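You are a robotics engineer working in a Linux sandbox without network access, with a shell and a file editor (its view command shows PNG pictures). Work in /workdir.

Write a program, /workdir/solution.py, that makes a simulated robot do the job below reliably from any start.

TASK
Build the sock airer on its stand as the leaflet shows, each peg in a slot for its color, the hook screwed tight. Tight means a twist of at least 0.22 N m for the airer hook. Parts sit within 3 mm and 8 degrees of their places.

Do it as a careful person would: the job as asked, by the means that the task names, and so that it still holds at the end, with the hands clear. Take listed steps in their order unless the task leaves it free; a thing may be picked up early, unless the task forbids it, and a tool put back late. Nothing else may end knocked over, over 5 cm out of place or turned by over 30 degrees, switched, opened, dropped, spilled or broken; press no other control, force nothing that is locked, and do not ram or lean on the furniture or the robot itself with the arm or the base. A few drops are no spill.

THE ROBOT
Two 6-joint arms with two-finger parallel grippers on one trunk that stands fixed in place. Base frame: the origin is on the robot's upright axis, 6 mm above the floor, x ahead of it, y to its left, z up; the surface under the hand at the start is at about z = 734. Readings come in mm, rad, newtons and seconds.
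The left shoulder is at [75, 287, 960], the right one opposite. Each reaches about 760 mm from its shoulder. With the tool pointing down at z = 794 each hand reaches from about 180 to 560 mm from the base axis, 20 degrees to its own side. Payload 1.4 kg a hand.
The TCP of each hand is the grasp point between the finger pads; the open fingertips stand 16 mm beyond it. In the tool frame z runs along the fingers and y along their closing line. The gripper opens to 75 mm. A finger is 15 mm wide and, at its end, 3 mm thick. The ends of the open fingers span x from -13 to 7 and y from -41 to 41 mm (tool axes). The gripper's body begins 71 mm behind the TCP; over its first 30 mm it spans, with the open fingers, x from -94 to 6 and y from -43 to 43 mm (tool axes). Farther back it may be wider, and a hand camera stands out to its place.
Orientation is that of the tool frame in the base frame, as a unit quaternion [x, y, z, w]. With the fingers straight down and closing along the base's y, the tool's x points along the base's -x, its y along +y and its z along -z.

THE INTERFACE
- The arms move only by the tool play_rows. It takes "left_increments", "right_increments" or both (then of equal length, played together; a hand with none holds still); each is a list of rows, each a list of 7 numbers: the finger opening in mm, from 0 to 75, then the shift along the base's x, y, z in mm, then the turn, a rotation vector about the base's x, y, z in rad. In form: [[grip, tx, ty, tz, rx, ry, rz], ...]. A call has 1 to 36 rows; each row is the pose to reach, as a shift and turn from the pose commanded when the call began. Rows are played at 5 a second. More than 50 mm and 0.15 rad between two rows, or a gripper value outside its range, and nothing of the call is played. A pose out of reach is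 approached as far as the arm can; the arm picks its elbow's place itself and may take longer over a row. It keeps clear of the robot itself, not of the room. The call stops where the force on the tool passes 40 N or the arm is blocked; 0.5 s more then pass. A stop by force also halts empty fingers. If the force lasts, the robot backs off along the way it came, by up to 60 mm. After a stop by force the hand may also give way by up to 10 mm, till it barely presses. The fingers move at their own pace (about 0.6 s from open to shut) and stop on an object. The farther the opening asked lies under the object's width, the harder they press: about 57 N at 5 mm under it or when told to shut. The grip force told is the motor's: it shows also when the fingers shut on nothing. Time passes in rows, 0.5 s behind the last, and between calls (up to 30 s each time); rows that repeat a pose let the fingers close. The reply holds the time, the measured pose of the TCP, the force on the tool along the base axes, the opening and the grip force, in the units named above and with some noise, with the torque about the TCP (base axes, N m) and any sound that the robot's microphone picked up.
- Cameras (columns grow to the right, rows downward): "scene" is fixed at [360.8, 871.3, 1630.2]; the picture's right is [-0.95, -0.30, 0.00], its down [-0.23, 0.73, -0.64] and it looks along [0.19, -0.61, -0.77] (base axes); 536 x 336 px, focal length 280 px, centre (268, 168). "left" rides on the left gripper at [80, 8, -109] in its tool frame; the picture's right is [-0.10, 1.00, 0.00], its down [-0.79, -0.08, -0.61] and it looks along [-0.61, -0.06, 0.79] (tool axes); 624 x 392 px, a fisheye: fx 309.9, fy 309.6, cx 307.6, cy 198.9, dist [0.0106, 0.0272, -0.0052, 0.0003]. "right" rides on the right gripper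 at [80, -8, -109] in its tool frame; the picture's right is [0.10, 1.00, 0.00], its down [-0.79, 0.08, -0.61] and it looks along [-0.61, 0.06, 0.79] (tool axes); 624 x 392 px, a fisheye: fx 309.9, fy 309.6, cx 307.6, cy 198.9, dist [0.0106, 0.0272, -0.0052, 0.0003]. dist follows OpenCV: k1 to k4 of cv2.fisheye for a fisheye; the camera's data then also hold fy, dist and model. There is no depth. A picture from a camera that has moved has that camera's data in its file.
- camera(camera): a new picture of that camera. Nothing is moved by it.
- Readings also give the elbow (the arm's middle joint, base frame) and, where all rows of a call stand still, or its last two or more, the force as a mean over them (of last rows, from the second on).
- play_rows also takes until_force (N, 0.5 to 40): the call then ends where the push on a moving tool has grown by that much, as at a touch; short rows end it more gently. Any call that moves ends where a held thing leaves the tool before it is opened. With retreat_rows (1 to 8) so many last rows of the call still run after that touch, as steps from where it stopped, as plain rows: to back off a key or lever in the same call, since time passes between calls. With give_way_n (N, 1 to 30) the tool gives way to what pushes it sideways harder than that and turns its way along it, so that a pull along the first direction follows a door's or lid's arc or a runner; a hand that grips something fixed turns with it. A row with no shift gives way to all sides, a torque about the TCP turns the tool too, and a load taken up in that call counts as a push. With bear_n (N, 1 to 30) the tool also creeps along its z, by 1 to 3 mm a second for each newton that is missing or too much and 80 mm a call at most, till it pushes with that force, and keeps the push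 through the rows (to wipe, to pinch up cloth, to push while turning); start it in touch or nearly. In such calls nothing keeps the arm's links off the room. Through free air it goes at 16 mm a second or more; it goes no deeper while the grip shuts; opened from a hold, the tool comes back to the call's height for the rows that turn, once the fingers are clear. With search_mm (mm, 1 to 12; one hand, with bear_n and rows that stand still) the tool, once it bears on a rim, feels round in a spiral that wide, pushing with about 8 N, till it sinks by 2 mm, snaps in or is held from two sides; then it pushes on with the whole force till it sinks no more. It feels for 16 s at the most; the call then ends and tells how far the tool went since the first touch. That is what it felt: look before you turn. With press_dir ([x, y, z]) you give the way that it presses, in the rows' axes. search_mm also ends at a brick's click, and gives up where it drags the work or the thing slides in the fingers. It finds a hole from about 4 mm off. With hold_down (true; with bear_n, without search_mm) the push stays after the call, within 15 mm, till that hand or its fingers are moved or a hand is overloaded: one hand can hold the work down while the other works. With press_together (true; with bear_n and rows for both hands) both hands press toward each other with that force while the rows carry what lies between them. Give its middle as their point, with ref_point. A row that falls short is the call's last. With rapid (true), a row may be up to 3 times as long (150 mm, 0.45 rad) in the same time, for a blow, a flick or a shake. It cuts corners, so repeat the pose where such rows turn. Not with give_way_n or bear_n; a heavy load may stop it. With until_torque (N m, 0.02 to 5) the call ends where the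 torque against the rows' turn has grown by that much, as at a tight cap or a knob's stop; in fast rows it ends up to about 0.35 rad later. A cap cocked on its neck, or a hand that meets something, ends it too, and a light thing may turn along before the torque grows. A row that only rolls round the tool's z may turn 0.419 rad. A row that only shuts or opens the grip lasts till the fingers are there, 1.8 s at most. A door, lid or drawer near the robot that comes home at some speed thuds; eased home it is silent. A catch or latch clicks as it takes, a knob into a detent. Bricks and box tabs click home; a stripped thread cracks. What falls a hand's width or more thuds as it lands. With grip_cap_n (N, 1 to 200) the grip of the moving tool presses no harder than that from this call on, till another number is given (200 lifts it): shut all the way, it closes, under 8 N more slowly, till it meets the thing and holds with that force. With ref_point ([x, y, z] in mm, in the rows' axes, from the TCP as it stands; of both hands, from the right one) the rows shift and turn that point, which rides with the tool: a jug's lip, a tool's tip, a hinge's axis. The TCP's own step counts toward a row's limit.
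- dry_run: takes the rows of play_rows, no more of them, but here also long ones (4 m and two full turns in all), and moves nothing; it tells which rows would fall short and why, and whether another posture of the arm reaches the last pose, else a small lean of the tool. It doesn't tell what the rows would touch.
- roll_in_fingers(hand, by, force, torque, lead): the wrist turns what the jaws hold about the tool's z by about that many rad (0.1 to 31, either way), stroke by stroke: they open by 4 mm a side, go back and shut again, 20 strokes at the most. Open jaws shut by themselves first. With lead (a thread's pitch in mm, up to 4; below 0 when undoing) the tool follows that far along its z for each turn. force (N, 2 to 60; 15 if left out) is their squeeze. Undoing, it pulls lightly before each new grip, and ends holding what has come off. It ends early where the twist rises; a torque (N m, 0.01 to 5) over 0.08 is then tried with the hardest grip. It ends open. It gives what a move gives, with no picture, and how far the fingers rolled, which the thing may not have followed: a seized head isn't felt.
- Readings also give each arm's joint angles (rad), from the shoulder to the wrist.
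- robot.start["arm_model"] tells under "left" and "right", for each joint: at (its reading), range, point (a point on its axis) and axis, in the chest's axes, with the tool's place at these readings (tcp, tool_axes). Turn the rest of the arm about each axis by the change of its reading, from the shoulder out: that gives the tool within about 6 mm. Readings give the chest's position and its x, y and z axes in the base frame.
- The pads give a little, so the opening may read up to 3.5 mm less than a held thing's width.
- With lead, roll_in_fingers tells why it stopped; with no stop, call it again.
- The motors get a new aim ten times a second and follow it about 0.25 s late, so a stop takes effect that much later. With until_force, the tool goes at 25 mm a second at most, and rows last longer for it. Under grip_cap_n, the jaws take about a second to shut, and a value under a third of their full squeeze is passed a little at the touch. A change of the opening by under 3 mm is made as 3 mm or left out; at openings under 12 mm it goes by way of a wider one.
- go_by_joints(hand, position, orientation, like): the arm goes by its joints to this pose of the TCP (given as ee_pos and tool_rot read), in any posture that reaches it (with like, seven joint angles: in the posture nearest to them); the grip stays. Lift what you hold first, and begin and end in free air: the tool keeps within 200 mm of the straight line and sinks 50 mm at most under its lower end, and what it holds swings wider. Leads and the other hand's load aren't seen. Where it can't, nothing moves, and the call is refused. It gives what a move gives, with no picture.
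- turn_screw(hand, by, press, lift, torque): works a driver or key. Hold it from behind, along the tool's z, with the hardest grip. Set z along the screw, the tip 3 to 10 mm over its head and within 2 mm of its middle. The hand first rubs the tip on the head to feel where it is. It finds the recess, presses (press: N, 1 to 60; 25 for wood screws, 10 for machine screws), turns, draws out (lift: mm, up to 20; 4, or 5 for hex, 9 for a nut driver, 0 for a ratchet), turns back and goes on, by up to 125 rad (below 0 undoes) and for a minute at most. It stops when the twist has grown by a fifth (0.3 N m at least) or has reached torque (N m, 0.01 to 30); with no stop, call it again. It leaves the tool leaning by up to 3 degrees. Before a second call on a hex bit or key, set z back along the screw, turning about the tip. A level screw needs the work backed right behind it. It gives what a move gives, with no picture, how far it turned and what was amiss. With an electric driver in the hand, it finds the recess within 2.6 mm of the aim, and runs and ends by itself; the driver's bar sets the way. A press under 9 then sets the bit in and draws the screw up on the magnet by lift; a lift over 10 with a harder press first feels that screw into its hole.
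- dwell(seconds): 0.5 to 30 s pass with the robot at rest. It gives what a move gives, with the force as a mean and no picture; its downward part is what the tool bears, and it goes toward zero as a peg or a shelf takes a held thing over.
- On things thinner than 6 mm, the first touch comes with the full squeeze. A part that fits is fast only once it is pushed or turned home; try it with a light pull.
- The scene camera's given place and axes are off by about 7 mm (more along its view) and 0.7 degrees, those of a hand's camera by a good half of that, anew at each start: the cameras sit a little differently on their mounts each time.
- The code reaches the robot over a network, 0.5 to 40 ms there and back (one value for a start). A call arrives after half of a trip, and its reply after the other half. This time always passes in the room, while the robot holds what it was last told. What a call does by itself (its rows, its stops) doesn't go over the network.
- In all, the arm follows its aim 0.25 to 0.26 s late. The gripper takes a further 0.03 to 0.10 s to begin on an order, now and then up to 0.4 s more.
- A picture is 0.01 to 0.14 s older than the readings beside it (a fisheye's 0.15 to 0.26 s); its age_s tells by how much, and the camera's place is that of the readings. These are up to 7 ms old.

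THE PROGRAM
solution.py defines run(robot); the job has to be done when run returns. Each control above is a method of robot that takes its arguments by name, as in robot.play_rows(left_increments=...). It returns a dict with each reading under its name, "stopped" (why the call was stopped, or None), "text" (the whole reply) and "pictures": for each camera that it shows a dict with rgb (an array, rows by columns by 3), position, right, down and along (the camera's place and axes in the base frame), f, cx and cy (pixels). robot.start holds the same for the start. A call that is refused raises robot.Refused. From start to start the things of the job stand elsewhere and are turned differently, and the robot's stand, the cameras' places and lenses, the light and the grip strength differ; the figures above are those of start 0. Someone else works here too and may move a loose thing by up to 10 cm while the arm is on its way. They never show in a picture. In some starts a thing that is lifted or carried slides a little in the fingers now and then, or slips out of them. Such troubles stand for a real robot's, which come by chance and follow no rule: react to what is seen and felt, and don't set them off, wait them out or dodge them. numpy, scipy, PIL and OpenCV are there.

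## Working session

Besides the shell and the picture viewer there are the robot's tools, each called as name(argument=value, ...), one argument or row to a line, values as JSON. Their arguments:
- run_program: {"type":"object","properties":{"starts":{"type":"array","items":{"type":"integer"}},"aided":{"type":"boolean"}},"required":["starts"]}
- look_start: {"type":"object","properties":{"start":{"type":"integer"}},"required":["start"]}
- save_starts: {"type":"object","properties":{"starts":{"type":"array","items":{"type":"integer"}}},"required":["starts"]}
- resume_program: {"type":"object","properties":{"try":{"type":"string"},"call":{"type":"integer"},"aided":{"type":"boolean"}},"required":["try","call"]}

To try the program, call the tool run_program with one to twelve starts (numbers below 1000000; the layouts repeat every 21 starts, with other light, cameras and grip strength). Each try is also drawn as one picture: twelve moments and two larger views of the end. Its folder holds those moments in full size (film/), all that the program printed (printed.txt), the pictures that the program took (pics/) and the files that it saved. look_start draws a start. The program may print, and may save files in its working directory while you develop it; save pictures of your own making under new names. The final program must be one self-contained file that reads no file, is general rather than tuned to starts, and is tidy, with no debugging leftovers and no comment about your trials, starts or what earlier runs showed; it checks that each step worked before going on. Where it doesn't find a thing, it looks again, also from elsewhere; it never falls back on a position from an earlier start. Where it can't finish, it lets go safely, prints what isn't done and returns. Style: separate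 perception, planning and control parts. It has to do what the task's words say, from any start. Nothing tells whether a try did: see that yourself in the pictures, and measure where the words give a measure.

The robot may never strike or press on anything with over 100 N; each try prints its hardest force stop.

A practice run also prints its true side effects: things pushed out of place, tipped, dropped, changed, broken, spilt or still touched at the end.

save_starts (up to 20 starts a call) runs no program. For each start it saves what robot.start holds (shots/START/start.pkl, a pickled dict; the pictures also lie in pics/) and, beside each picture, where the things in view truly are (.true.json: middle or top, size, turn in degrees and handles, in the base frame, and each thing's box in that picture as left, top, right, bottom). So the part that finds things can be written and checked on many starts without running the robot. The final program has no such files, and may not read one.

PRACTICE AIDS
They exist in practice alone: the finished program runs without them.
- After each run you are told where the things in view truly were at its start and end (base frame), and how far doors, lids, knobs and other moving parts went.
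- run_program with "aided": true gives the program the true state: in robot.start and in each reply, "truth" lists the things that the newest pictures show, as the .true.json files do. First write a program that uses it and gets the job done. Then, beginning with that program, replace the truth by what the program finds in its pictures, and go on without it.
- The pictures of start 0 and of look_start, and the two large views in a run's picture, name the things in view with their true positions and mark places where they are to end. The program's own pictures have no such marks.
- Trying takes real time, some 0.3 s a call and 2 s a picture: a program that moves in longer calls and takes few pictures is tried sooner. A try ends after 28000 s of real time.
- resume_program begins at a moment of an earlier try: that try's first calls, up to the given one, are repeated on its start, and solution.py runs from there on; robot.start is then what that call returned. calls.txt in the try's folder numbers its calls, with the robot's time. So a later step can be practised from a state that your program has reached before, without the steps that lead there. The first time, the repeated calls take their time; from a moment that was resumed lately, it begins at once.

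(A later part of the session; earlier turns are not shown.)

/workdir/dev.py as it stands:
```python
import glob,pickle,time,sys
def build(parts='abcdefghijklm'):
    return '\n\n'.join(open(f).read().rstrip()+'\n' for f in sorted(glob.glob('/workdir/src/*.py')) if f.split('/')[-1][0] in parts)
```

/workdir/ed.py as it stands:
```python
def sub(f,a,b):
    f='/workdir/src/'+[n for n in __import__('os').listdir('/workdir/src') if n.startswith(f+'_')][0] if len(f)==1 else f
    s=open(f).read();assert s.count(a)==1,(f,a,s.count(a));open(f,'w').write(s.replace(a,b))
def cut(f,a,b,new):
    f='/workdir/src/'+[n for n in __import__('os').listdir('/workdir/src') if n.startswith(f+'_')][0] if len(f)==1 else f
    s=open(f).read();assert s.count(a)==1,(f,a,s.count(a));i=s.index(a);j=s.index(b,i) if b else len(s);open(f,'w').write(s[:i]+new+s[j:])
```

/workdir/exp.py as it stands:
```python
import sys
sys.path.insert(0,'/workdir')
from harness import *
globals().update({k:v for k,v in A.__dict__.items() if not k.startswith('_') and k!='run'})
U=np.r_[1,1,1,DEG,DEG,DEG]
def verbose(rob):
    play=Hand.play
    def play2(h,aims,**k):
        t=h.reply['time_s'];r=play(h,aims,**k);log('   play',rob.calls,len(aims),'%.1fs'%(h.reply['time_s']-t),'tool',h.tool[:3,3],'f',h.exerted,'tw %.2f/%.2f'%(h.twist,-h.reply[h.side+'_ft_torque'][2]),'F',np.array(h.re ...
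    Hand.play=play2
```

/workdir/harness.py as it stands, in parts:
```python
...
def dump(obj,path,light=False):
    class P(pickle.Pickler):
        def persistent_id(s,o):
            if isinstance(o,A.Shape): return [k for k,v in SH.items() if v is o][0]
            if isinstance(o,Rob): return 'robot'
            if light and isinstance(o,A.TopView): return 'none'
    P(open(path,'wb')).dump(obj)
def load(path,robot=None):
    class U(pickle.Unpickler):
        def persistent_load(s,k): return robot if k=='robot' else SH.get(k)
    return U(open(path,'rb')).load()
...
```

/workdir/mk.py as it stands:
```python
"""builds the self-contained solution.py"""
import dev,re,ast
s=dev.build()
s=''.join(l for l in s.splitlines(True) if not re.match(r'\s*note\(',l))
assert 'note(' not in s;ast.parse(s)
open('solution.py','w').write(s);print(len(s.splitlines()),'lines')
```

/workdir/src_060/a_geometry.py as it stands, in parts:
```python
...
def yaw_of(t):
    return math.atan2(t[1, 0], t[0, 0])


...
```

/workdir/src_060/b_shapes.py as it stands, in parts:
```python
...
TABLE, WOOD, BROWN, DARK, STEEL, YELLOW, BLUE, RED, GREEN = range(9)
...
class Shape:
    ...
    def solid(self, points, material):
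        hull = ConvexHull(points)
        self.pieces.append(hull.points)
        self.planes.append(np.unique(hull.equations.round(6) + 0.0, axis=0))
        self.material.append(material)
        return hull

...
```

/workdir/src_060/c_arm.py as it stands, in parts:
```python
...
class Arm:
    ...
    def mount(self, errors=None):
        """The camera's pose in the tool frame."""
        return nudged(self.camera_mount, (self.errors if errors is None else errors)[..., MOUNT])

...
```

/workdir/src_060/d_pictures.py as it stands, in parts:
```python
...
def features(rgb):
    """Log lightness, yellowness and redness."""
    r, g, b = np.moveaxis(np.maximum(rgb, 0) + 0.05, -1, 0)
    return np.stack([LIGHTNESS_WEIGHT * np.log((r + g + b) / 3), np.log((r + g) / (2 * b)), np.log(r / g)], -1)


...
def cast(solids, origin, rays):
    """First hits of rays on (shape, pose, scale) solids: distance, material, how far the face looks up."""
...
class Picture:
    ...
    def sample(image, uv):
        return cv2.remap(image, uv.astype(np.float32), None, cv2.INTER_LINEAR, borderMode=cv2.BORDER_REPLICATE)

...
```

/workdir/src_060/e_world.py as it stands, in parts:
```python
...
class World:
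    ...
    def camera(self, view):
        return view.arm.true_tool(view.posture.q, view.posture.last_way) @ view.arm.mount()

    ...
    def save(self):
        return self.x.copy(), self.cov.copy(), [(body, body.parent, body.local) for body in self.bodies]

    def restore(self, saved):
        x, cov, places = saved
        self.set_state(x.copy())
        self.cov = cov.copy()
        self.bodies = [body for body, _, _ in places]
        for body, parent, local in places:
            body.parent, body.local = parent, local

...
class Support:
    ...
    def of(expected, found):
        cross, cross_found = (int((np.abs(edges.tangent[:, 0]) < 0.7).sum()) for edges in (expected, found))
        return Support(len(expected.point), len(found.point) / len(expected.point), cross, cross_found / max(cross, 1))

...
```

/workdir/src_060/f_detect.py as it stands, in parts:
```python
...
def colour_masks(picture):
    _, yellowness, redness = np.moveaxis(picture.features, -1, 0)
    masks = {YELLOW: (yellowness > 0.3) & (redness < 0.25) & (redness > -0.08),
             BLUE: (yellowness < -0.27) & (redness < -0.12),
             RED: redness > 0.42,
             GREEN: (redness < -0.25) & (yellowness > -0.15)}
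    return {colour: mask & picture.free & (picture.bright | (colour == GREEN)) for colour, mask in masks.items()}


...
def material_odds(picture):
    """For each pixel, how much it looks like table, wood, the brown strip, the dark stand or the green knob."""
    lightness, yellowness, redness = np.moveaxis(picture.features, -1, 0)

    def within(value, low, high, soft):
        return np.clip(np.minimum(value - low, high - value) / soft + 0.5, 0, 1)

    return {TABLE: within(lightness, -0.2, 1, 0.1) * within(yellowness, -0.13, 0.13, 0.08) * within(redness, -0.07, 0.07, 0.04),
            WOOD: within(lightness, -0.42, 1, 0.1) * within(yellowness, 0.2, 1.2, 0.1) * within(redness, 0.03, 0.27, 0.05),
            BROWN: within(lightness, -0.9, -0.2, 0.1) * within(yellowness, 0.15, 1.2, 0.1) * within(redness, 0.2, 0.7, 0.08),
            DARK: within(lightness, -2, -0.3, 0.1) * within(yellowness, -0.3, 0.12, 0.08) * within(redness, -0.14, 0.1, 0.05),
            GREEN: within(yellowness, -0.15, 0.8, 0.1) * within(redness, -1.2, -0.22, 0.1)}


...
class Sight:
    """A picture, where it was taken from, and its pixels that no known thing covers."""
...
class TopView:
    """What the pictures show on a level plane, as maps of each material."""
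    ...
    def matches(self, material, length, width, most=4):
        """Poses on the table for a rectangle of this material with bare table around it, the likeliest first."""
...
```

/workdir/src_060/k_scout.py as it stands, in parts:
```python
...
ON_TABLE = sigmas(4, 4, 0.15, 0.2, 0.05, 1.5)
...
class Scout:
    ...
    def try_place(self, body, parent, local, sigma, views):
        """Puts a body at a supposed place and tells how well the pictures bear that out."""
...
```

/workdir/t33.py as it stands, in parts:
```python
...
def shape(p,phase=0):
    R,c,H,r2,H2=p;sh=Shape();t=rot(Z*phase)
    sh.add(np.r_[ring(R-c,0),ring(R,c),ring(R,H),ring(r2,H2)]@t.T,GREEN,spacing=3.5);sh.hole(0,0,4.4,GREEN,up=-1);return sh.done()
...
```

View /workdir/v/m.png

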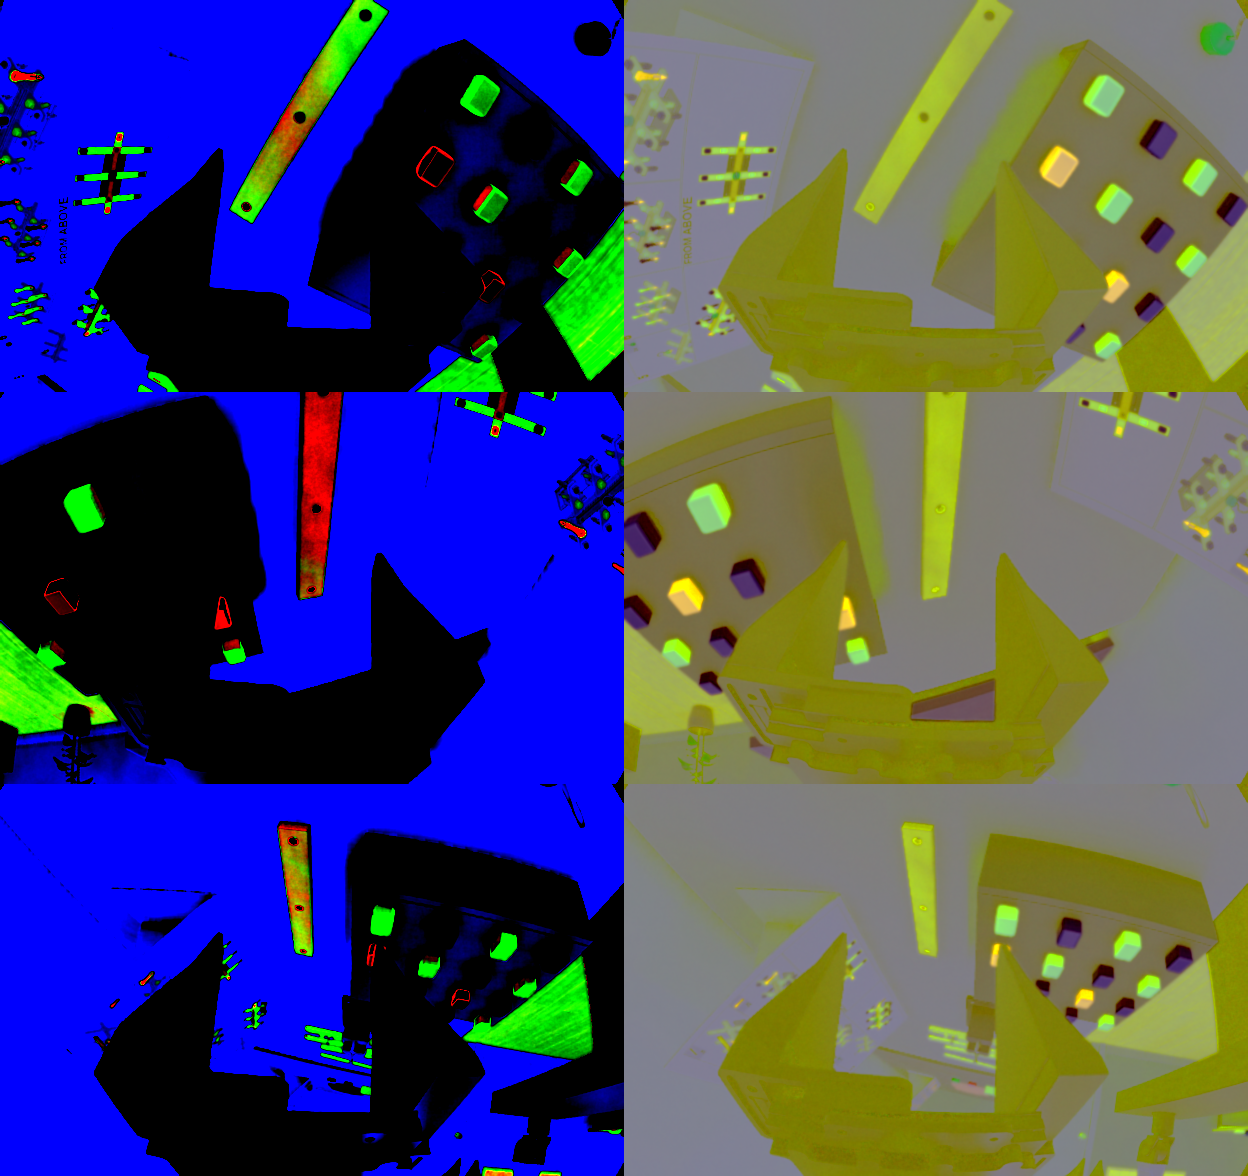

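```bash
cd /workdir && sed -n 1,110p src/b_shapes.py | grep -n "BAR\b\|COVER\|SPINE\|WOOD\|BROWN" ; grep -n "WOOD\|BROWN" src/*.py | cut -c1-220; sed -n 1,187p src/d_pictures.py
```

```text
5:TABLE, WOOD, BROWN, DARK, STEEL, YELLOW, BLUE, RED, GREEN = range(9)
56:        self.outline(corners((-half, -side, 0), (half, side, height)), WOOD)
59:            self.solid(corners((a, -sy, 0), (b, sy, height)), WOOD)
61:            self.solid(corners((-half, s * sy, 0), (half, s * side, height)), WOOD)
63:                self.edge((x - sx, s * sy, height), (x + sx, s * sy, height), Z, -s * Y, WOOD, spacing=3.5)
64:                self.edge((x + s * sx, -sy, height), (x + s * sx, sy, height), Z, -s * X, WOOD, spacing=2.5)
94:SPINE_LENGTH, SPINE_HEIGHT, SPINE_BLOCKS, END_SLOT, NOTCH_PITCH, NOTCH_WIDTH = 336.0, 14.0, 22.0, 148.0, 100.0, 29.4
96:COVER_LENGTH, COVER_HEIGHT = 228.0, 10.0
105:SPINE_SEAT = pose(Z * POST_TOP)
106:BAR_SEATS = [flat_pose((x, 0, SPINE_HEIGHT), math.pi / 2) for x in (0, -NOTCH_PITCH, NOTCH_PITCH)]
107:COVER_SEAT, HOOK_SEAT = (pose(Z * (SPINE_HEIGHT + BAR_HEIGHT + height)) for height in (0, COVER_HEIGHT))
src/b_shapes.py:5:TABLE, WOOD, BROWN, DARK, STEEL, YELLOW, BLUE, RED, GREEN = range(9)
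src/b_shapes.py:56:        self.outline(corners((-half, -side, 0), (half, side, height)), WOOD)
src/b_shapes.py:59:            self.solid(corners((a, -sy, 0), (b, sy, height)), WOOD)
src/b_shapes.py:61:            self.solid(corners((-half, s * sy, 0), (half, s * side, height)), WOOD)
src/b_shapes.py:63:                self.edge((x - sx, s * sy, height), (x + sx, s * sy, height), Z, -s * Y, WOOD, spacing=3.5)
src/b_shapes.py:64:                self.edge((x + s * sx, -sy, height), (x + s * sx, sy, height), Z, -s * X, WOOD, spacing=2.5)
src/b_shapes.py:113:    shape.hole(0, BAR_HEIGHT, 4.5, WOOD)
src/b_shapes.py:122:            shape.add(corners((s * a, -side, SPINE_HEIGHT), (s * b, side, SPINE_BLOCKS)), WOOD, spacing=6)
src/b_shapes.py:123:        shape.hole(s * POST_PITCH, SPINE_BLOCKS, 4.4, WOOD)
src/b_shapes.py:132:    shape.add(corners((-COVER_LENGTH / 2, -STRIP_WIDTH / 2, 0), (COVER_LENGTH / 2, STRIP_WIDTH / 2, COVER_HEIGHT)), BROWN)
src/b_shapes.py:134:        shape.hole(x, COVER_HEIGHT, 4.5, BROWN)
src/f_detect.py:63:            WOOD: within(lightness, -0.42, 1, 0.1) * within(yellowness, 0.2, 1.2, 0.1) * within(redness, 0.03, 0.27, 0.05),
src/f_detect.py:64:            BROWN: within(lightness, -0.9, -0.2, 0.1) * within(yellowness, 0.15, 1.2, 0.1) * within(redness, 0.2, 0.7, 0.08),
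src/f_detect.py:166:    if shape.material[0] in (WOOD, BROWN) or r[2, 2] > UPRIGHT:
src/f_detect.py:216:        totals = dict.fromkeys((TABLE, WOOD, BROWN, DARK, GREEN), 0)
src/f_detect.py:280:LOOKS_LIKE = {YELLOW: [WOOD], WOOD: [YELLOW, BROWN], BROWN: [RED, YELLOW], RED: [BROWN]}
# =============================================================================
# Perception 1: pictures, and the edges in them that a model of the scene predicts.
# =============================================================================

# Colours of top faces against a white table, by material.
COLOURS = np.array([(1.0, 1.0, 1.0), (0.98, 0.84, 0.52), (0.56, 0.37, 0.24), (0.40, 0.41, 0.47), (0.7, 0.7, 0.7),
                    (1.0, 0.88, 0.33), (0.26, 0.45, 0.80), (0.76, 0.22, 0.18), (0.36, 0.68, 0.43)])
GAMMA = 1.7
SIDE_SHADE = 0.68
LIGHTNESS_WEIGHT = 0.55


def features(rgb):
    """Log lightness, yellowness and redness."""
    r, g, b = np.moveaxis(np.maximum(rgb, 0) + 0.05, -1, 0)
    return np.stack([LIGHTNESS_WEIGHT * np.log((r + g + b) / 3), np.log((r + g) / (2 * b)), np.log(r / g)], -1)


class Lens:
    def __init__(self, data):
        self.f = np.array([data['f'], data.get('fy', data['f'])])
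        self.centre = np.array([data['cx'], data['cy']])
        self.k = np.array(data['dist'])
        self.size = np.array(data['rgb'].shape[1::-1])

    def bend(self, t):
        k, t2 = self.k, t * t
        return (t * (1 + t2 * (k[0] + t2 * (k[1] + t2 * (k[2] + t2 * k[3])))),
                1 + t2 * (3 * k[0] + t2 * (5 * k[1] + t2 * (7 * k[2] + 9 * t2 * k[3]))))

    def project(self, p):
        r = np.hypot(p[..., 0], p[..., 1]) + 1e-9
        return self.centre + self.f * p[..., :2] * (self.bend(np.arctan2(r, p[..., 2]))[0] / r)[..., None]

    def jacobian(self, p):
        """Pixels per mm along the camera's axes: (n, 2, 3)."""
        return np.stack([self.project(p + 0.05 * e) - self.project(p - 0.05 * e) for e in np.eye(3)], -1) * 10

    def rays(self, uv):
        xy = (np.asarray(uv, float) - self.centre) / self.f
        r = np.linalg.norm(xy, axis=-1) + 1e-9
        t = r.copy()
        for _ in range(5):
            value, slope = self.bend(t)
            t = t - (value - r) / slope
        return np.concatenate([xy * (np.sin(t) / r)[..., None], np.cos(t)[..., None]], -1)


def cast(solids, origin, rays):
    """First hits of rays on (shape, pose, scale) solids: distance, material, how far the face looks up."""
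    depth = np.full(len(rays), np.inf)
    material = np.full(len(rays), TABLE)
    up = np.ones(len(rays))
    for shape, t, scale in solids:
        o = (origin - t[:3, 3]) @ t[:3, :3] / scale
        d = rays @ t[:3, :3] / scale + 1e-12
        a, b = (shape.low - o) / d, (shape.high - o) / d
        near = np.flatnonzero(np.maximum(np.minimum(a, b).max(1), 0) < np.maximum(a, b).min(1))
        if not len(near):
            continue
        normals = shape.planes[..., :3]
        rate = np.einsum('skc,nc->nsk', normals, d[near]) + 1e-12
        crossing = -(normals @ o + shape.planes[..., 3]) / rate
        entries = np.where(rate < 0, crossing, -np.inf)
        enter = entries.max(2)
        enter[(enter > np.where(rate > 0, crossing, np.inf).min(2)) | (enter < 0)] = np.inf
        rows, piece = np.arange(len(near)), enter.argmin(1)
        closer = enter[rows, piece] < depth[near]
        rows, piece, near = rows[closer], piece[closer], near[closer]
        depth[near], material[near] = enter[rows, piece], shape.material[piece]
        up[near] = np.abs(normals[piece, entries[rows, piece].argmax(1)] @ t[2, :3])
    return depth, material, up


@dataclass
class Edges:
    """Edge samples of one body in one picture. Point and tangent are in the body's frame."""
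    point: np.ndarray
    tangent: np.ndarray
    pixel: np.ndarray
    normal: np.ndarray
    rounding: np.ndarray
    contrast: np.ndarray

    def pick(self, keep):
        return Edges(*(values[keep] for values in vars(self).values()))


class Picture:
    def __init__(self, data, mount, gap):
        self.lens = Lens(data)
        rgb = data['rgb'].astype(np.float32)
        self.mask_gripper(mount, gap)
        some = rgb[::4, ::4][self.free[::4, ::4]]
        paleness = some.min(1)
        low, high = np.percentile(paleness, (65, 95))
        rgb /= np.median(some[(paleness >= low) & (paleness <= high)], axis=0)
        self.bright = rgb.max(2) > 0.25
        self.light = np.minimum(8000 * rgb ** GAMMA, 65535).astype(np.uint16)
        self.features = features(cv2.GaussianBlur(rgb, (0, 0), 0.6)).astype(np.float32)

    def mask_gripper(self, mount, gap, margin=2):
        width, height = self.lens.size
        hidden = np.zeros((height, width), np.uint8)
        rail = self.lens.project(apply(inv(mount), np.linspace((8, -64, -59), (8, 64, -59), 12)))
        outlines = [self.lens.project(apply(inv(mount), finger_outline(side, gap))) for side in (-1, 1)]
        for outline in outlines + [np.r_[rail, [(rail[-1, 0], height), (rail[0, 0], height)]]]:
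            cv2.fillPoly(hidden, [outline.round().astype(np.int32)], 1)
        v, u = np.mgrid[:height, :width]
        in_lens = np.hypot(u - self.lens.centre[0], v - self.lens.centre[1]) < 1.12 * self.lens.f[0]
        self.free = in_lens & (cv2.dilate(hidden, np.ones((2 * margin + 1,) * 2, np.uint8)) == 0)

    def is_free(self, uv):
        inside = np.all((uv > 2) & (uv < self.lens.size - 3), axis=-1)
        u, v = np.moveaxis(np.where(inside[..., None], uv, 0).round().astype(int), -1, 0)
        return inside & self.free[v, u]

    @staticmethod
    def sample(image, uv):
        return cv2.remap(image, uv.astype(np.float32), None, cv2.INTER_LINEAR, borderMode=cv2.BORDER_REPLICATE)

    def predict_edges(self, camera, solid, solids):
        """The edges of a body that show from this camera pose, with the contrast to expect across them."""
        shape, t, scale = solid
        e = shape.edges
        to_camera = inv(camera) @ t
        p = apply(to_camera, e[:, :3] * scale)
        tangent, face_a, face_b = (e[:, k:k + 3] @ to_camera[:3, :3].T for k in (3, 6, 9))
        view = unit(p)
        front_a, front_b = -(face_a * view).sum(1), -(face_b * view).sum(1)
        is_hole, radius = e[:, 12] < 0, np.maximum(e[:, 12], 0)
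        crease = (front_a > 0) & (front_b > 0)
        keep = np.where(is_hole, front_a > 0.25, np.maximum(front_a, front_b) > 0.02) & ~(crease & (radius > 0))
        keep &= (view[:, 2] > 0.3) & (np.abs((tangent * view).sum(1)) < 0.97) & self.is_free(self.lens.project(p))
        index = np.flatnonzero(keep)
        p, tangent, face_a, face_b, view, is_hole, radius = (
            v[index] for v in (p, tangent, face_a, face_b, view, is_hole, radius))
        across = unit(np.cross(tangent, view))
        across *= np.where((across * (face_a + face_b)).sum(1) < 0, -1, 1)[:, None]
        jacobian = self.lens.jacobian(p)
        along = unit(np.einsum('nij,nj->ni', jacobian, tangent))
        normal = np.c_[-along[:, 1], along[:, 0]]
        gain = np.einsum('ni,nij,nj->n', normal, jacobian, across)
        normal *= np.sign(gain)[:, None]
        rounding = np.abs(gain) * radius * scale
        pixel = self.lens.project(p) + normal * rounding[:, None]

        distance = np.linalg.norm(p, axis=1)
        offsets = np.stack([-1.6 - 0.5 * rounding, 1.6 + 0.5 * rounding, 0 * rounding - 0.05], 1)
        rays = self.lens.rays(pixel[:, None] + offsets[..., None] * normal[:, None]).reshape(-1, 3)
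        depth, material, up = (v.reshape(-1, 3) for v in cast(solids, camera[:3, 3], rays @ camera[:3, :3].T))
        colour = COLOURS[material[:, :2]] * (SIDE_SHADE + (1 - SIDE_SHADE) * up[:, :2])[..., None]
        contrast = features(colour[:, 1]) - features(colour[:, 0])
        inward = np.sign(np.einsum('ni,nij,nj->n', normal, jacobian, face_b))
        contrast[is_hole] = np.outer(inward[is_hole], (-0.4, 0, 0))
        seen = (depth[:, 2] > distance - 2.5 - 3 * radius) & (depth[:, :2].min(1) > distance - 14)
        seen &= (material[:, :2] != STEEL).all(1) & (material[:, :2] == e[index, 13:14]).any(1)
        seen &= np.linalg.norm(contrast, axis=1) > 0.1
        return Edges(e[index, :3], e[index, 3:6], pixel, normal, rounding, contrast).pick(seen)

    def find_edges(self, edges, reach):
        """Moves each predicted edge onto the best step of the expected kind within `reach` pixels."""
        if not len(edges.point):
            return edges
        steps = np.arange(-2 * int(reach + 3.5), 2 * int(reach + 3.5) + 1) / 2
        uv = edges.pixel[:, None] + steps[:, None] * edges.normal[:, None]
        size = np.linalg.norm(edges.contrast, axis=1)
        profile = np.einsum('nkc,nc->nk', self.sample(self.features, uv), edges.contrast / size[:, None])
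        rise = np.zeros_like(profile)
        rise[:, 2:-2] = (profile[:, 4:] - profile[:, :-4]) / size[:, None]
        peak = (rise >= np.roll(rise, 1, 1)) & (rise > np.roll(rise, -1, 1)) & (rise > 0.22) & (np.abs(steps) <= reach)
        score = np.where(peak & self.is_free(uv), np.minimum(rise, 0.8) * np.exp(-0.7 * (steps / reach) ** 2), 0)
        best = score.argmax(1)
        found = score.max(1) > 0
        edges, offset = edges.pick(found), steps[best[found]]
        if not len(offset):
            return edges
        near = np.arange(-4, 5) / 2
        for _ in range(2):
            rgb = self.sample(self.light, edges.pixel[:, None] + (offset[:, None] + near)[..., None] * edges.normal[:, None]) / 8000
            step = rgb[:, -2:].mean(1) - rgb[:, :2].mean(1)
            slope = np.maximum(np.einsum('nkc,nc->nk', np.diff(rgb, axis=1), step), 0) ** 2 + 1e-12
            offset = offset + slope @ (near[1:] - 0.25) / slope.sum(1)
        edges.pixel = edges.pixel + offset[:, None] * edges.normal
        return edges
```

```bash
cd /workdir && for d in runs/*/; do n=$(ls $d/dbg/*.pkl 2>/dev/null | wc -l); [ $n -gt 0 ] && echo -n "$(basename $d):$n "; done; df -h /workdir | tail -1
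```

```text
047_start14:286 047_start22:218 047_start24:29 047_start27:130 047_start31:80 047_start34:243 047_start35:283 047_start37:299 049_start21:227 049_start55:216 049_start56:277 049_start58:85 049_start76:229 049_start79:286 050_start100:270 050_start58:273 050_start82:196 050_start84:234 050_start97:222 050_start98:290 051_start27:81 051_start76:93 051_start82:83 052_start10:134 052_start84:174 052_start97:185 053_start10:133 053_start100:204 053_start84:135 053_start97:136 054_start103:204 054_start121:318 054_start43:213 054_start46:194 056_start1003:265 056_start1005:192 056_start1006:224 056_start1007:195 056_start1008:226 056_start1021:235 057_start1009:214 057_start1010:199 057_start1012:363 057_start1013:72 057_start1014:175 057_start1015:192 057_start1016:183 057_start1017:178 057_start1018:154 057_start1019:201 057_start1022:300 058_start1018:1 059_start1018:16 060_start1013:183 060_start1023:195 060_start1024:279 060_start1025:193 060_start1033:183 060_start1034:201 060_start1039:197 060_start1041:202 060_start1042:280 060_start1043:255 062_start1045:35 /dev/vda        252G   31G   51G  38% /
```

```bash
cd /workdir && grep -n "def look" -A14 src/j_control.py; cat > t111.py <<'E'
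from exp import *
import glob
out=[]
for d in sorted(glob.glob('runs/*/dbg')):
    fs=sorted(glob.glob(d+'/*.pkl'))[:70:5]
    if '062' in d: fs=sorted(glob.glob(d+'/*.pkl'))
    for f in fs:
        try: W,arm,post,pic=load(f)
        except Exception as e: continue
        rgb=pic['rgb']
        try:
            P=Picture(pic,arm.mount(),75);cam=W.camera(types.SimpleNamespace(arm=arm,posture=post))
        except Exception as e: print(f,e);break
        sol=[W.solid(b) for b in W.bodies]
        uv=np.dstack(np.indices(P.free.shape)[::-1])[::4,::4]
        rays=P.lens.rays(uv)@cam[:3,:3].T
        dep,mat,up=(v.reshape(uv.shape[:2]) for v in cast(sol,cam[:3,3],rays.reshape(-1,3)))
        for m in (WOOD,BROWN,DARK,GREEN,YELLOW,BLUE,RED):
            k=cv2.erode(((mat==m)&(up>0.8)&P.free[::4,::4]).astype(np.uint8),np.ones((3,3),np.uint8))>0
            if k.sum()>12: out.append((d.split('/')[1],int(f[-8:-4]),m,*np.median(P.features[::4,::4][k],0),k.sum()))
pickle.dump(out,open('cols.pkl','wb'))
E
time python3 t111.py; cat > t112.py <<'E'
import pickle,numpy as np
np.set_printoptions(precision=2,suppress=True,linewidth=200)
o=pickle.load(open('cols.pkl','rb'))
for m,n in ((1,'wood'),(2,'brown'),(3,'dark'),(8,'green'),(5,'yel'),(6,'blue'),(7,'red')):
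    runs=sorted({r[0] for r in o if r[2]==m})
    a=np.array([np.median([r[3:6] for r in o if r[2]==m and r[0]==k],0) for k in runs])
    print(n,len(a));print(np.percentile(a,(0,5,25,50,75,95,100),axis=0).T, a[-1])
E
python3 t112.py
```

```text
58:    def look(self):
59-        data = self.robot.camera(camera=self.side)['pictures'][self.side]
60-        return View(self.arm, self.world.postures[self.arm], Picture(data, self.arm.mount(), self.gap))
61-
62-    def read(self, reply, commanded=()):
63-        """Takes in the reply to a move through these postures."""
64-        before, q = self.world.postures[self.arm], self.arm.joints_from(reply)
65-        last_way = before.last_way
66-        for step in (np.diff(commanded, axis=0) if np.abs(q - before.q).max() > 0.05 and len(commanded) > 1 else [q - before.q]):
67-            last_way = np.clip(last_way + step / 0.0015, -1, 1)
68-        self.reply, self.world.postures[self.arm] = reply, Posture(q, last_way, reply[self.side + '_finger_gap'])
69-        if reply['stopped'] or 'out of reach' in reply['text']:
70-            self.aim, self.aim_is_sure = q - self.arm.lead_for(q, reply[self.side + '_ft_force']), False
71-        if self.held and self.gap < self.held_width - 4.5:
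72-            body, self.held = self.held, None
wood 64
[[-0.21 -0.16 -0.13 -0.11 -0.08 -0.04 -0.02]
 [ 0.23  0.28  0.32  0.34  0.36  0.42  0.45]
 [ 0.08  0.09  0.11  0.12  0.13  0.16  0.16]] [-0.05  0.23  0.1 ]
brown 60
[[-0.53 -0.51 -0.46 -0.42 -0.4  -0.35 -0.33]
 [ 0.15  0.22  0.31  0.35  0.39  0.42  0.45]
 [ 0.1   0.13  0.21  0.24  0.26  0.29  0.32]] [-0.42  0.35  0.2 ]
dark 64
[[-0.56 -0.53 -0.47 -0.45 -0.4  -0.35 -0.3 ]
 [-0.14 -0.13 -0.1  -0.08 -0.07 -0.03 -0.02]
 [-0.08 -0.07 -0.05 -0.04 -0.03 -0.    0.02]] [-0.33 -0.09 -0.04]
green 41
[[-0.73 -0.57 -0.44 -0.33 -0.29 -0.17 -0.13]
 [ 0.06  0.08  0.11  0.15  0.2   0.25  0.34]
 [-0.66 -0.53 -0.46 -0.42 -0.35 -0.29 -0.24]] [-0.29  0.14 -0.35]
yel 36
[[-0.34 -0.18 -0.08 -0.04 -0.02  0.02  0.05]
 [ 0.37  0.39  0.43  0.52  0.6   0.68  0.75]
 [-0.   -0.    0.06  0.07  0.08  0.1   0.13]] [0.01 0.46 0.07]
blue 34
[[-0.37 -0.25 -0.18 -0.14 -0.11 -0.07 -0.05]
 [-0.66 -0.62 -0.55 -0.45 -0.41 -0.39 -0.37]
 [-0.49 -0.45 -0.36 -0.31 -0.27 -0.21 -0.21]] [-0.11 -0.44 -0.27]
red 16
[[-0.31 -0.3  -0.25 -0.22 -0.17 -0.13 -0.09]
 [ 0.23  0.28  0.32  0.44  0.46  0.57  0.61]
 [ 0.47  0.49  0.59  0.64  0.72  0.85  0.87]] [-0.16  0.3   0.49]
real	1m0.404s
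user	0m53.978s
sys	0m1.682s
```

```bash
cd /workdir && cat > t113.py <<'E'
import pickle,numpy as np,cv2
o=pickle.load(open('cols.pkl','rb'))
C={1:(0,180,220),2:(30,60,140),3:(80,80,80),8:(0,160,0),5:(0,255,255),6:(255,80,0),7:(0,0,255)}
ims=[]
for a,b,nm in ((3,5,'x light, y red'),(4,5,'x yellow, y red')):
    im=np.full((800,780,3),255,np.uint8)
    px=lambda x,y:(int(390+x*480+(250 if a==3 else 0)),int(450-y*480))
    for t in np.arange(-1.2,1.01,0.1):
        cv2.line(im,px(t,-1),px(t,1),(230,230,230));cv2.line(im,px(-2,t),px(1,t),(230,230,230))
        cv2.putText(im,'%.1f'%t,px(t-0.03,-0.7),0,0.35,0);cv2.putText(im,'%.1f'%t,(2,px(0,t)[1]),0,0.35,0)
    for r in o: cv2.circle(im,px(r[a],r[b]),2,C[r[2]],-1)
    cv2.putText(im,nm,(40,20),0,0.6,0);ims.append(im)
cv2.imwrite('v/m.png',np.hstack(ims))
E
python3 t113.py
```

```text
(no output)
```

View /workdir/v/m.png

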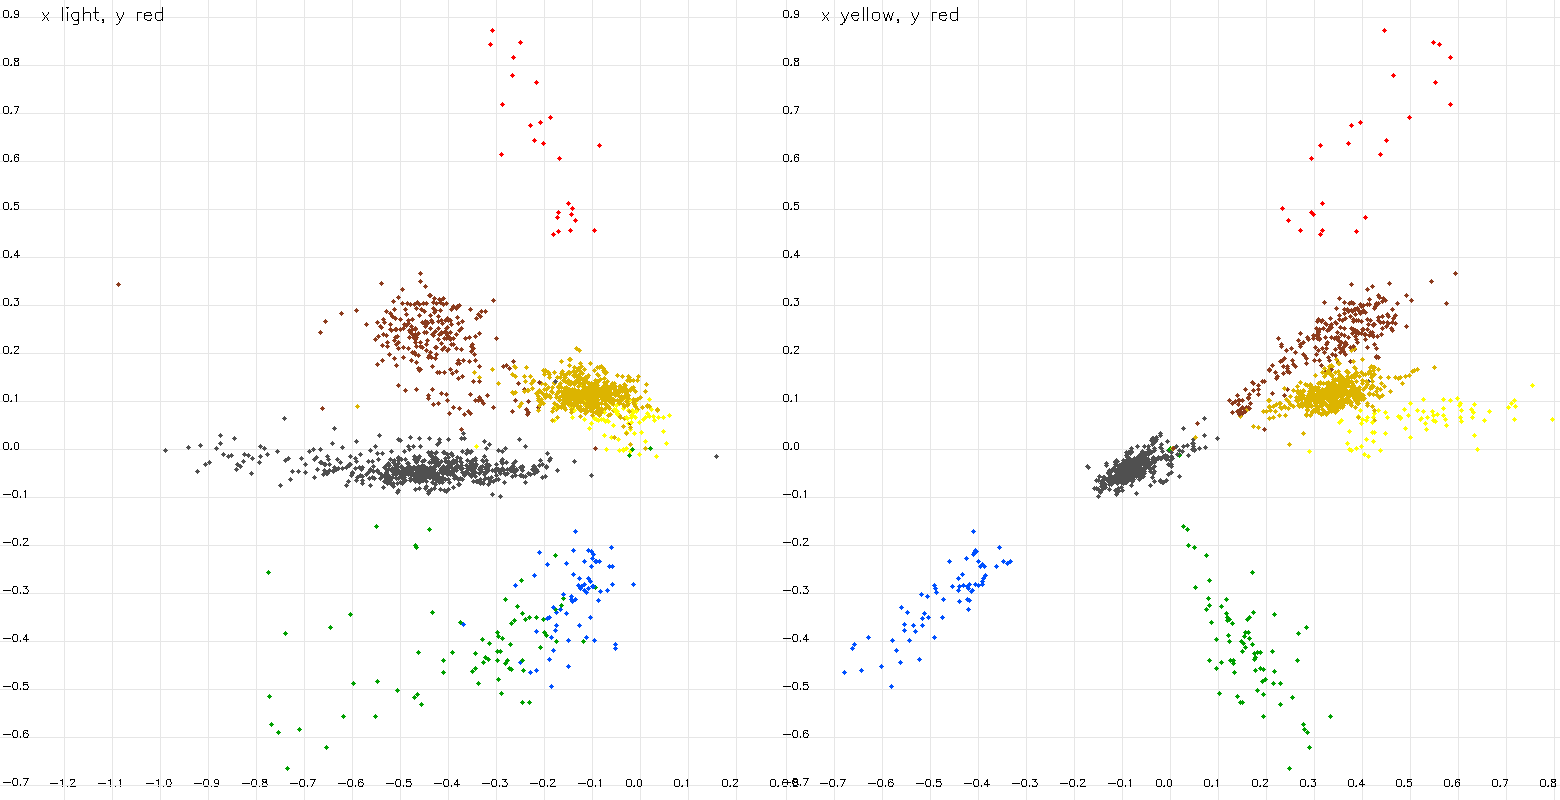

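```bash
cd /workdir && python3 - <<'E'
from ed import *
sub('f',"RED: redness > 0.42,","RED: (redness > 0.33) & (redness > 0.95 * yellowness),")
sub('f',"GREEN: (redness < -0.25) & (yellowness > -0.15)}","GREEN: (redness < -0.2) & (yellowness > -0.12)}")
sub('f',"within(yellowness, 0.2, 1.2, 0.1) * within(redness, 0.03, 0.27, 0.05),","within(yellowness, 0.16, 1.2, 0.08) * within(redness, 0.03, 0.27, 0.05),")
sub('f',"BROWN: within(lightness, -0.9, -0.2, 0.1) * within(yellowness, 0.15, 1.2, 0.1) * within(redness, 0.2, 0.7, 0.08),",
 "BROWN: within(lightness, -0.9, -0.2, 0.1) * within(yellowness, 0.11, 1.2, 0.06) * within(redness, 0.45 * yellowness, 0.6, 0.05),")
sub('f',"DARK: within(lightness, -2, -0.3, 0.1)","DARK: within(lightness, -2, -0.25, 0.1)")
sub('f',"within(redness, -1.2, -0.22, 0.1)}","within(redness, -1.2, -0.2, 0.1)}")
E
cat > t110.py <<'E'
from exp import *
ims=[]
for n in (0,1):
    J,views=load('runs/062_start1045/search%d.pkl'%n);W=J.world
    sights=[Sight.of(W,v) for v in views]
    top=TopView(sights,W.table+8)
    b=J.cover
    places=list(top.matches(BROWN,*(W.scale*(b.shape.high-b.shape.low)[:2])))
    print(len(views),W.scale,[(p[:3,3],np.degrees(yaw_of(p))) for p in places])
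    s=W.save()
    for p in places:
        print(J.try_place(b,None,p,ON_TABLE,views));W.restore(s)
    for v in views[:3]:
        o=material_odds(v.picture)
        ims.append(np.dstack([o[TABLE],o[WOOD],o[BROWN]])*255)
import glob,random
random.seed(1)
for d in random.sample(sorted(glob.glob('runs/0[56]*/dbg')),6):
    fs=sorted(glob.glob(d+'/*.pkl'));f=fs[min(len(fs)-1,random.choice([3,8,20,60]))]
    W,arm,post,pic=load(f);o=material_odds(Picture(pic,arm.mount(),75));ims.append(np.dstack([o[TABLE],o[WOOD],o[BROWN]])*255)
ims=[cv2.resize(i,(468,294),interpolation=cv2.INTER_AREA) for i in ims]
cv2.imwrite('v/m.png',np.vstack([np.hstack(ims[k:k+3]) for k in range(0,12,3)]).astype(np.uint8))
E
python3 t110.py
```

```text
3 0.9572566817696222 [(array([ 639.2, -278.3,    0. ]), np.float64(80.80575002153326)), (array([ 642.1, -259.3,    0. ]), np.float64(80.76487097224967)), (array([ 635.6, -298.3,    0. ]), np.float64(80.87502356955902)), (array([ 631.2, -326.1,    0. ]), np.float64(80.77189642061919))]
Support(count=493, share=0.9046653144016227, cross_count=98, cross_share=0.9897959183673469)
Support(count=487, share=0.6016427104722792, cross_count=99, cross_share=0.08080808080808081)
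Support(count=502, share=0.5936254980079682, cross_count=103, cross_share=0.10679611650485436)
Support(count=470, share=0.5127659574468085, cross_count=91, cross_share=0.04395604395604396)
3 0.9571061567597918 [(array([ 599.6, -325.6,    0. ]), np.float64(82.71038223772459)), (array([347.2,  30.4,   0. ]), np.float64(84.12093078218237)), (array([340.7, -33.2,   0. ]), np.float64(85.18280797582987)), (array([343.3,  -8.3,   0. ]), np.float64(84.65391388549968))]
Support(count=304, share=0.875, cross_count=93, cross_share=0.989247311827957)
Support(count=159, share=0.13836477987421383, cross_count=43, cross_share=0.023255813953488372)
Support(count=166, share=0.16265060240963855, cross_count=43, cross_share=0.046511627906976744)
Support(count=164, share=0.16463414634146342, cross_count=43, cross_share=0.023255813953488372)Traceback (most recent call last):
  File "/workdir/t110.py", line 19, in <module>
    fs=sorted(glob.glob(d+'/*.pkl'));f=fs[min(len(fs)-1,random.choice([3,8,20,60]))]
                                       ~~^^^^^^^^^^^^^^^^^^^^^^^^^^^^^^^^^^^^^^^^^^^
IndexError: list index out of range
```

View /workdir/v/m.png

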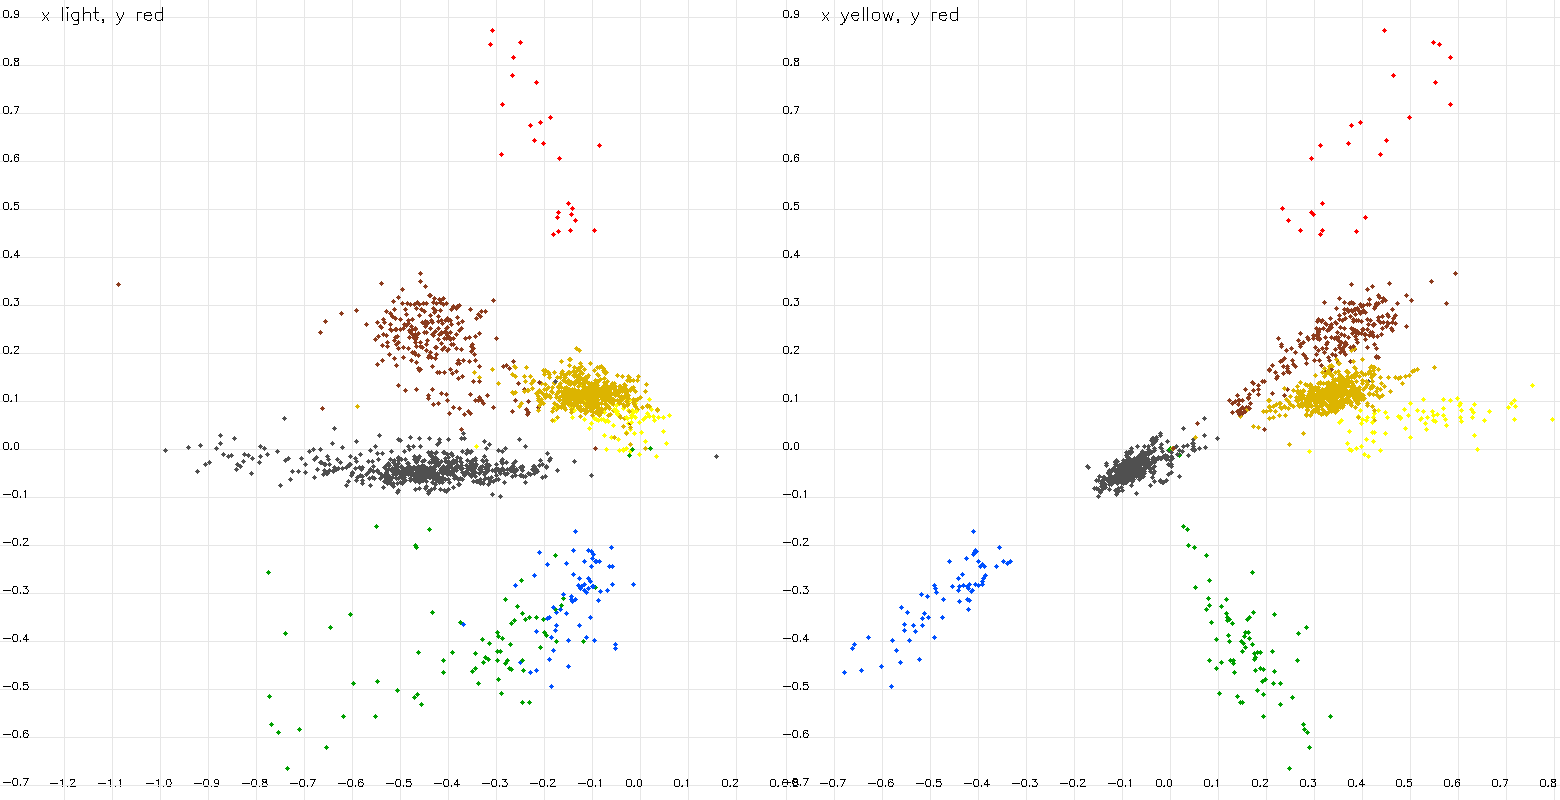

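```bash
cd /workdir && grep -n "BROWN: within" src/f_detect.py && sed -i "s#glob.glob('runs/0\[56\]\*/dbg')#glob.glob('runs/060*/dbg')#" t110.py && python3 t110.py | cut -c1-120 | head -3
```

```text
64:            BROWN: within(lightness, -0.9, -0.2, 0.1) * within(yellowness, 0.11, 1.2, 0.06) * within(redness, 0.45 * yellowness, 0.6, 0.05),
3 0.9572566817696222 [(array([ 639.2, -278.3,    0. ]), np.float64(80.80575002153326)), (array([ 642.1, -259.3,    0. ])
Support(count=493, share=0.9046653144016227, cross_count=98, cross_share=0.9897959183673469)
Support(count=487, share=0.6016427104722792, cross_count=99, cross_share=0.08080808080808081)
```

View /workdir/v/m.png

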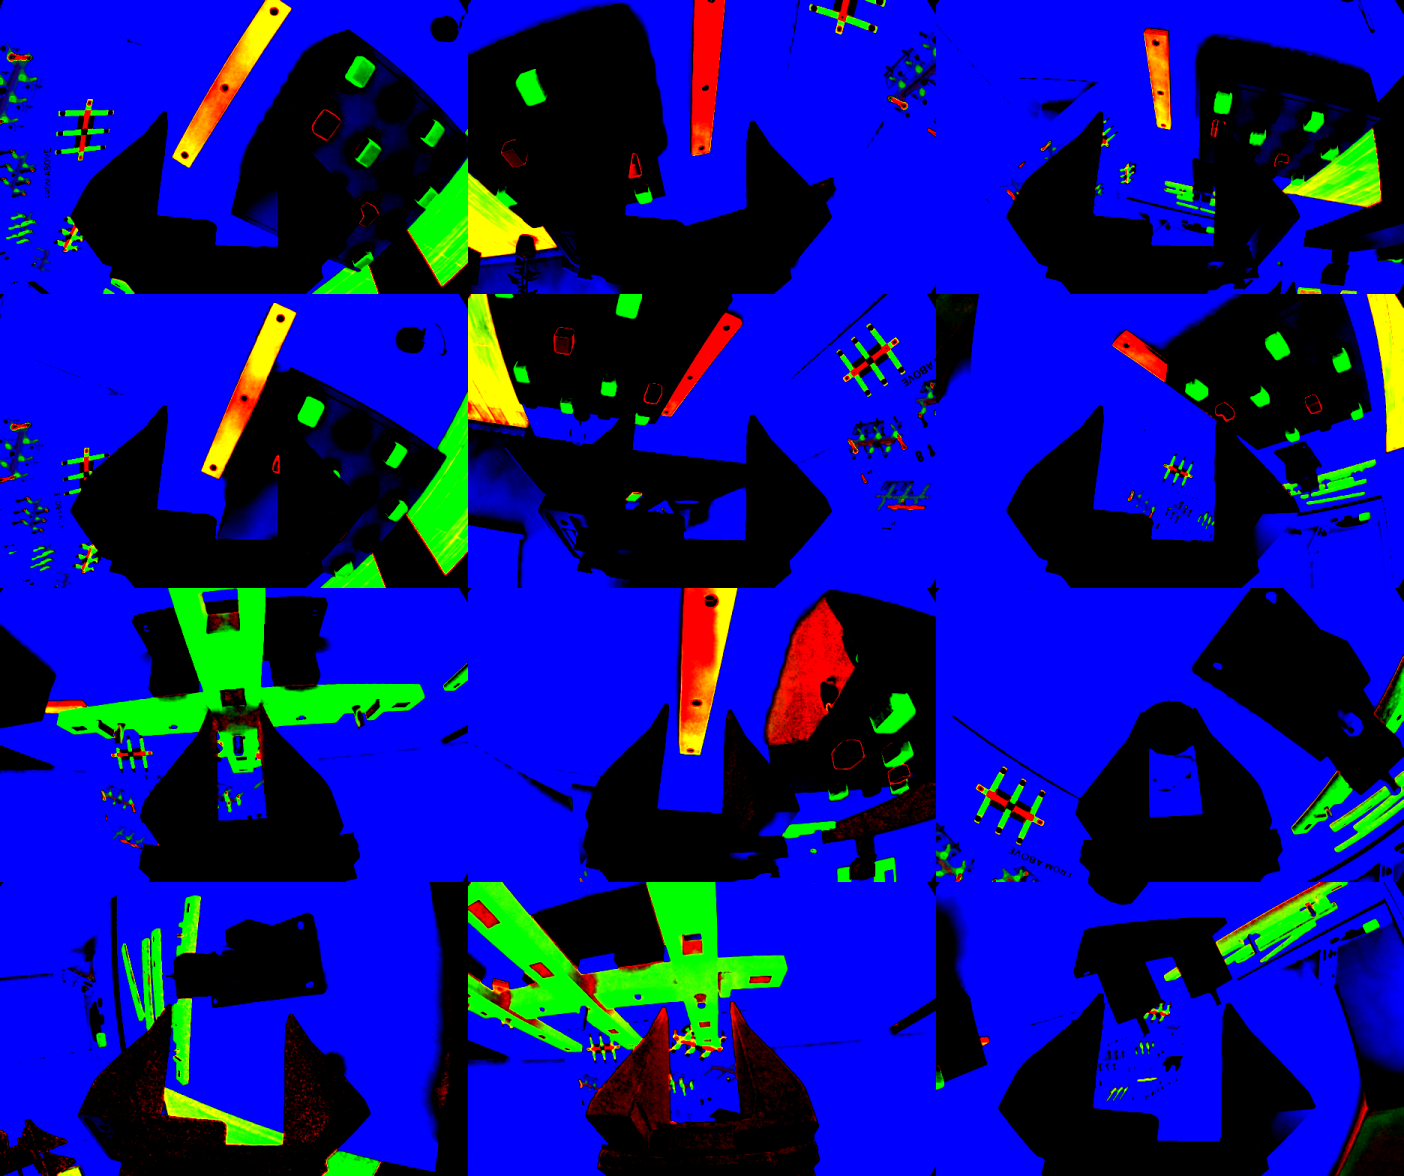

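```bash
cd /workdir && python3 mk.py && python3 lint.py; cp solution.py sol_v063.py; rm -rf src_063; cp -r src src_063; grep -c "0.45 \* yellowness" solution.py
```

```text
3269 lines
unused top ['run']
stored only attrs set()
undefined []
long []
286 # The arm: kinematics as read, and the errors that lie between reading and truth.
[(3069, "print(f'Trying again: {trouble}')"), (3191, "print(f'Leaving a slot for later: {reason}')"), (3263, "print(f'Done: {steps.pop(0)[0]}')"), (3265, "print(f'Not done, as {reason}: ' + ', '.join(name for name, _ in steps))"), (3269, "print(f'The hands are not clear, as {reason}')")]
1
```

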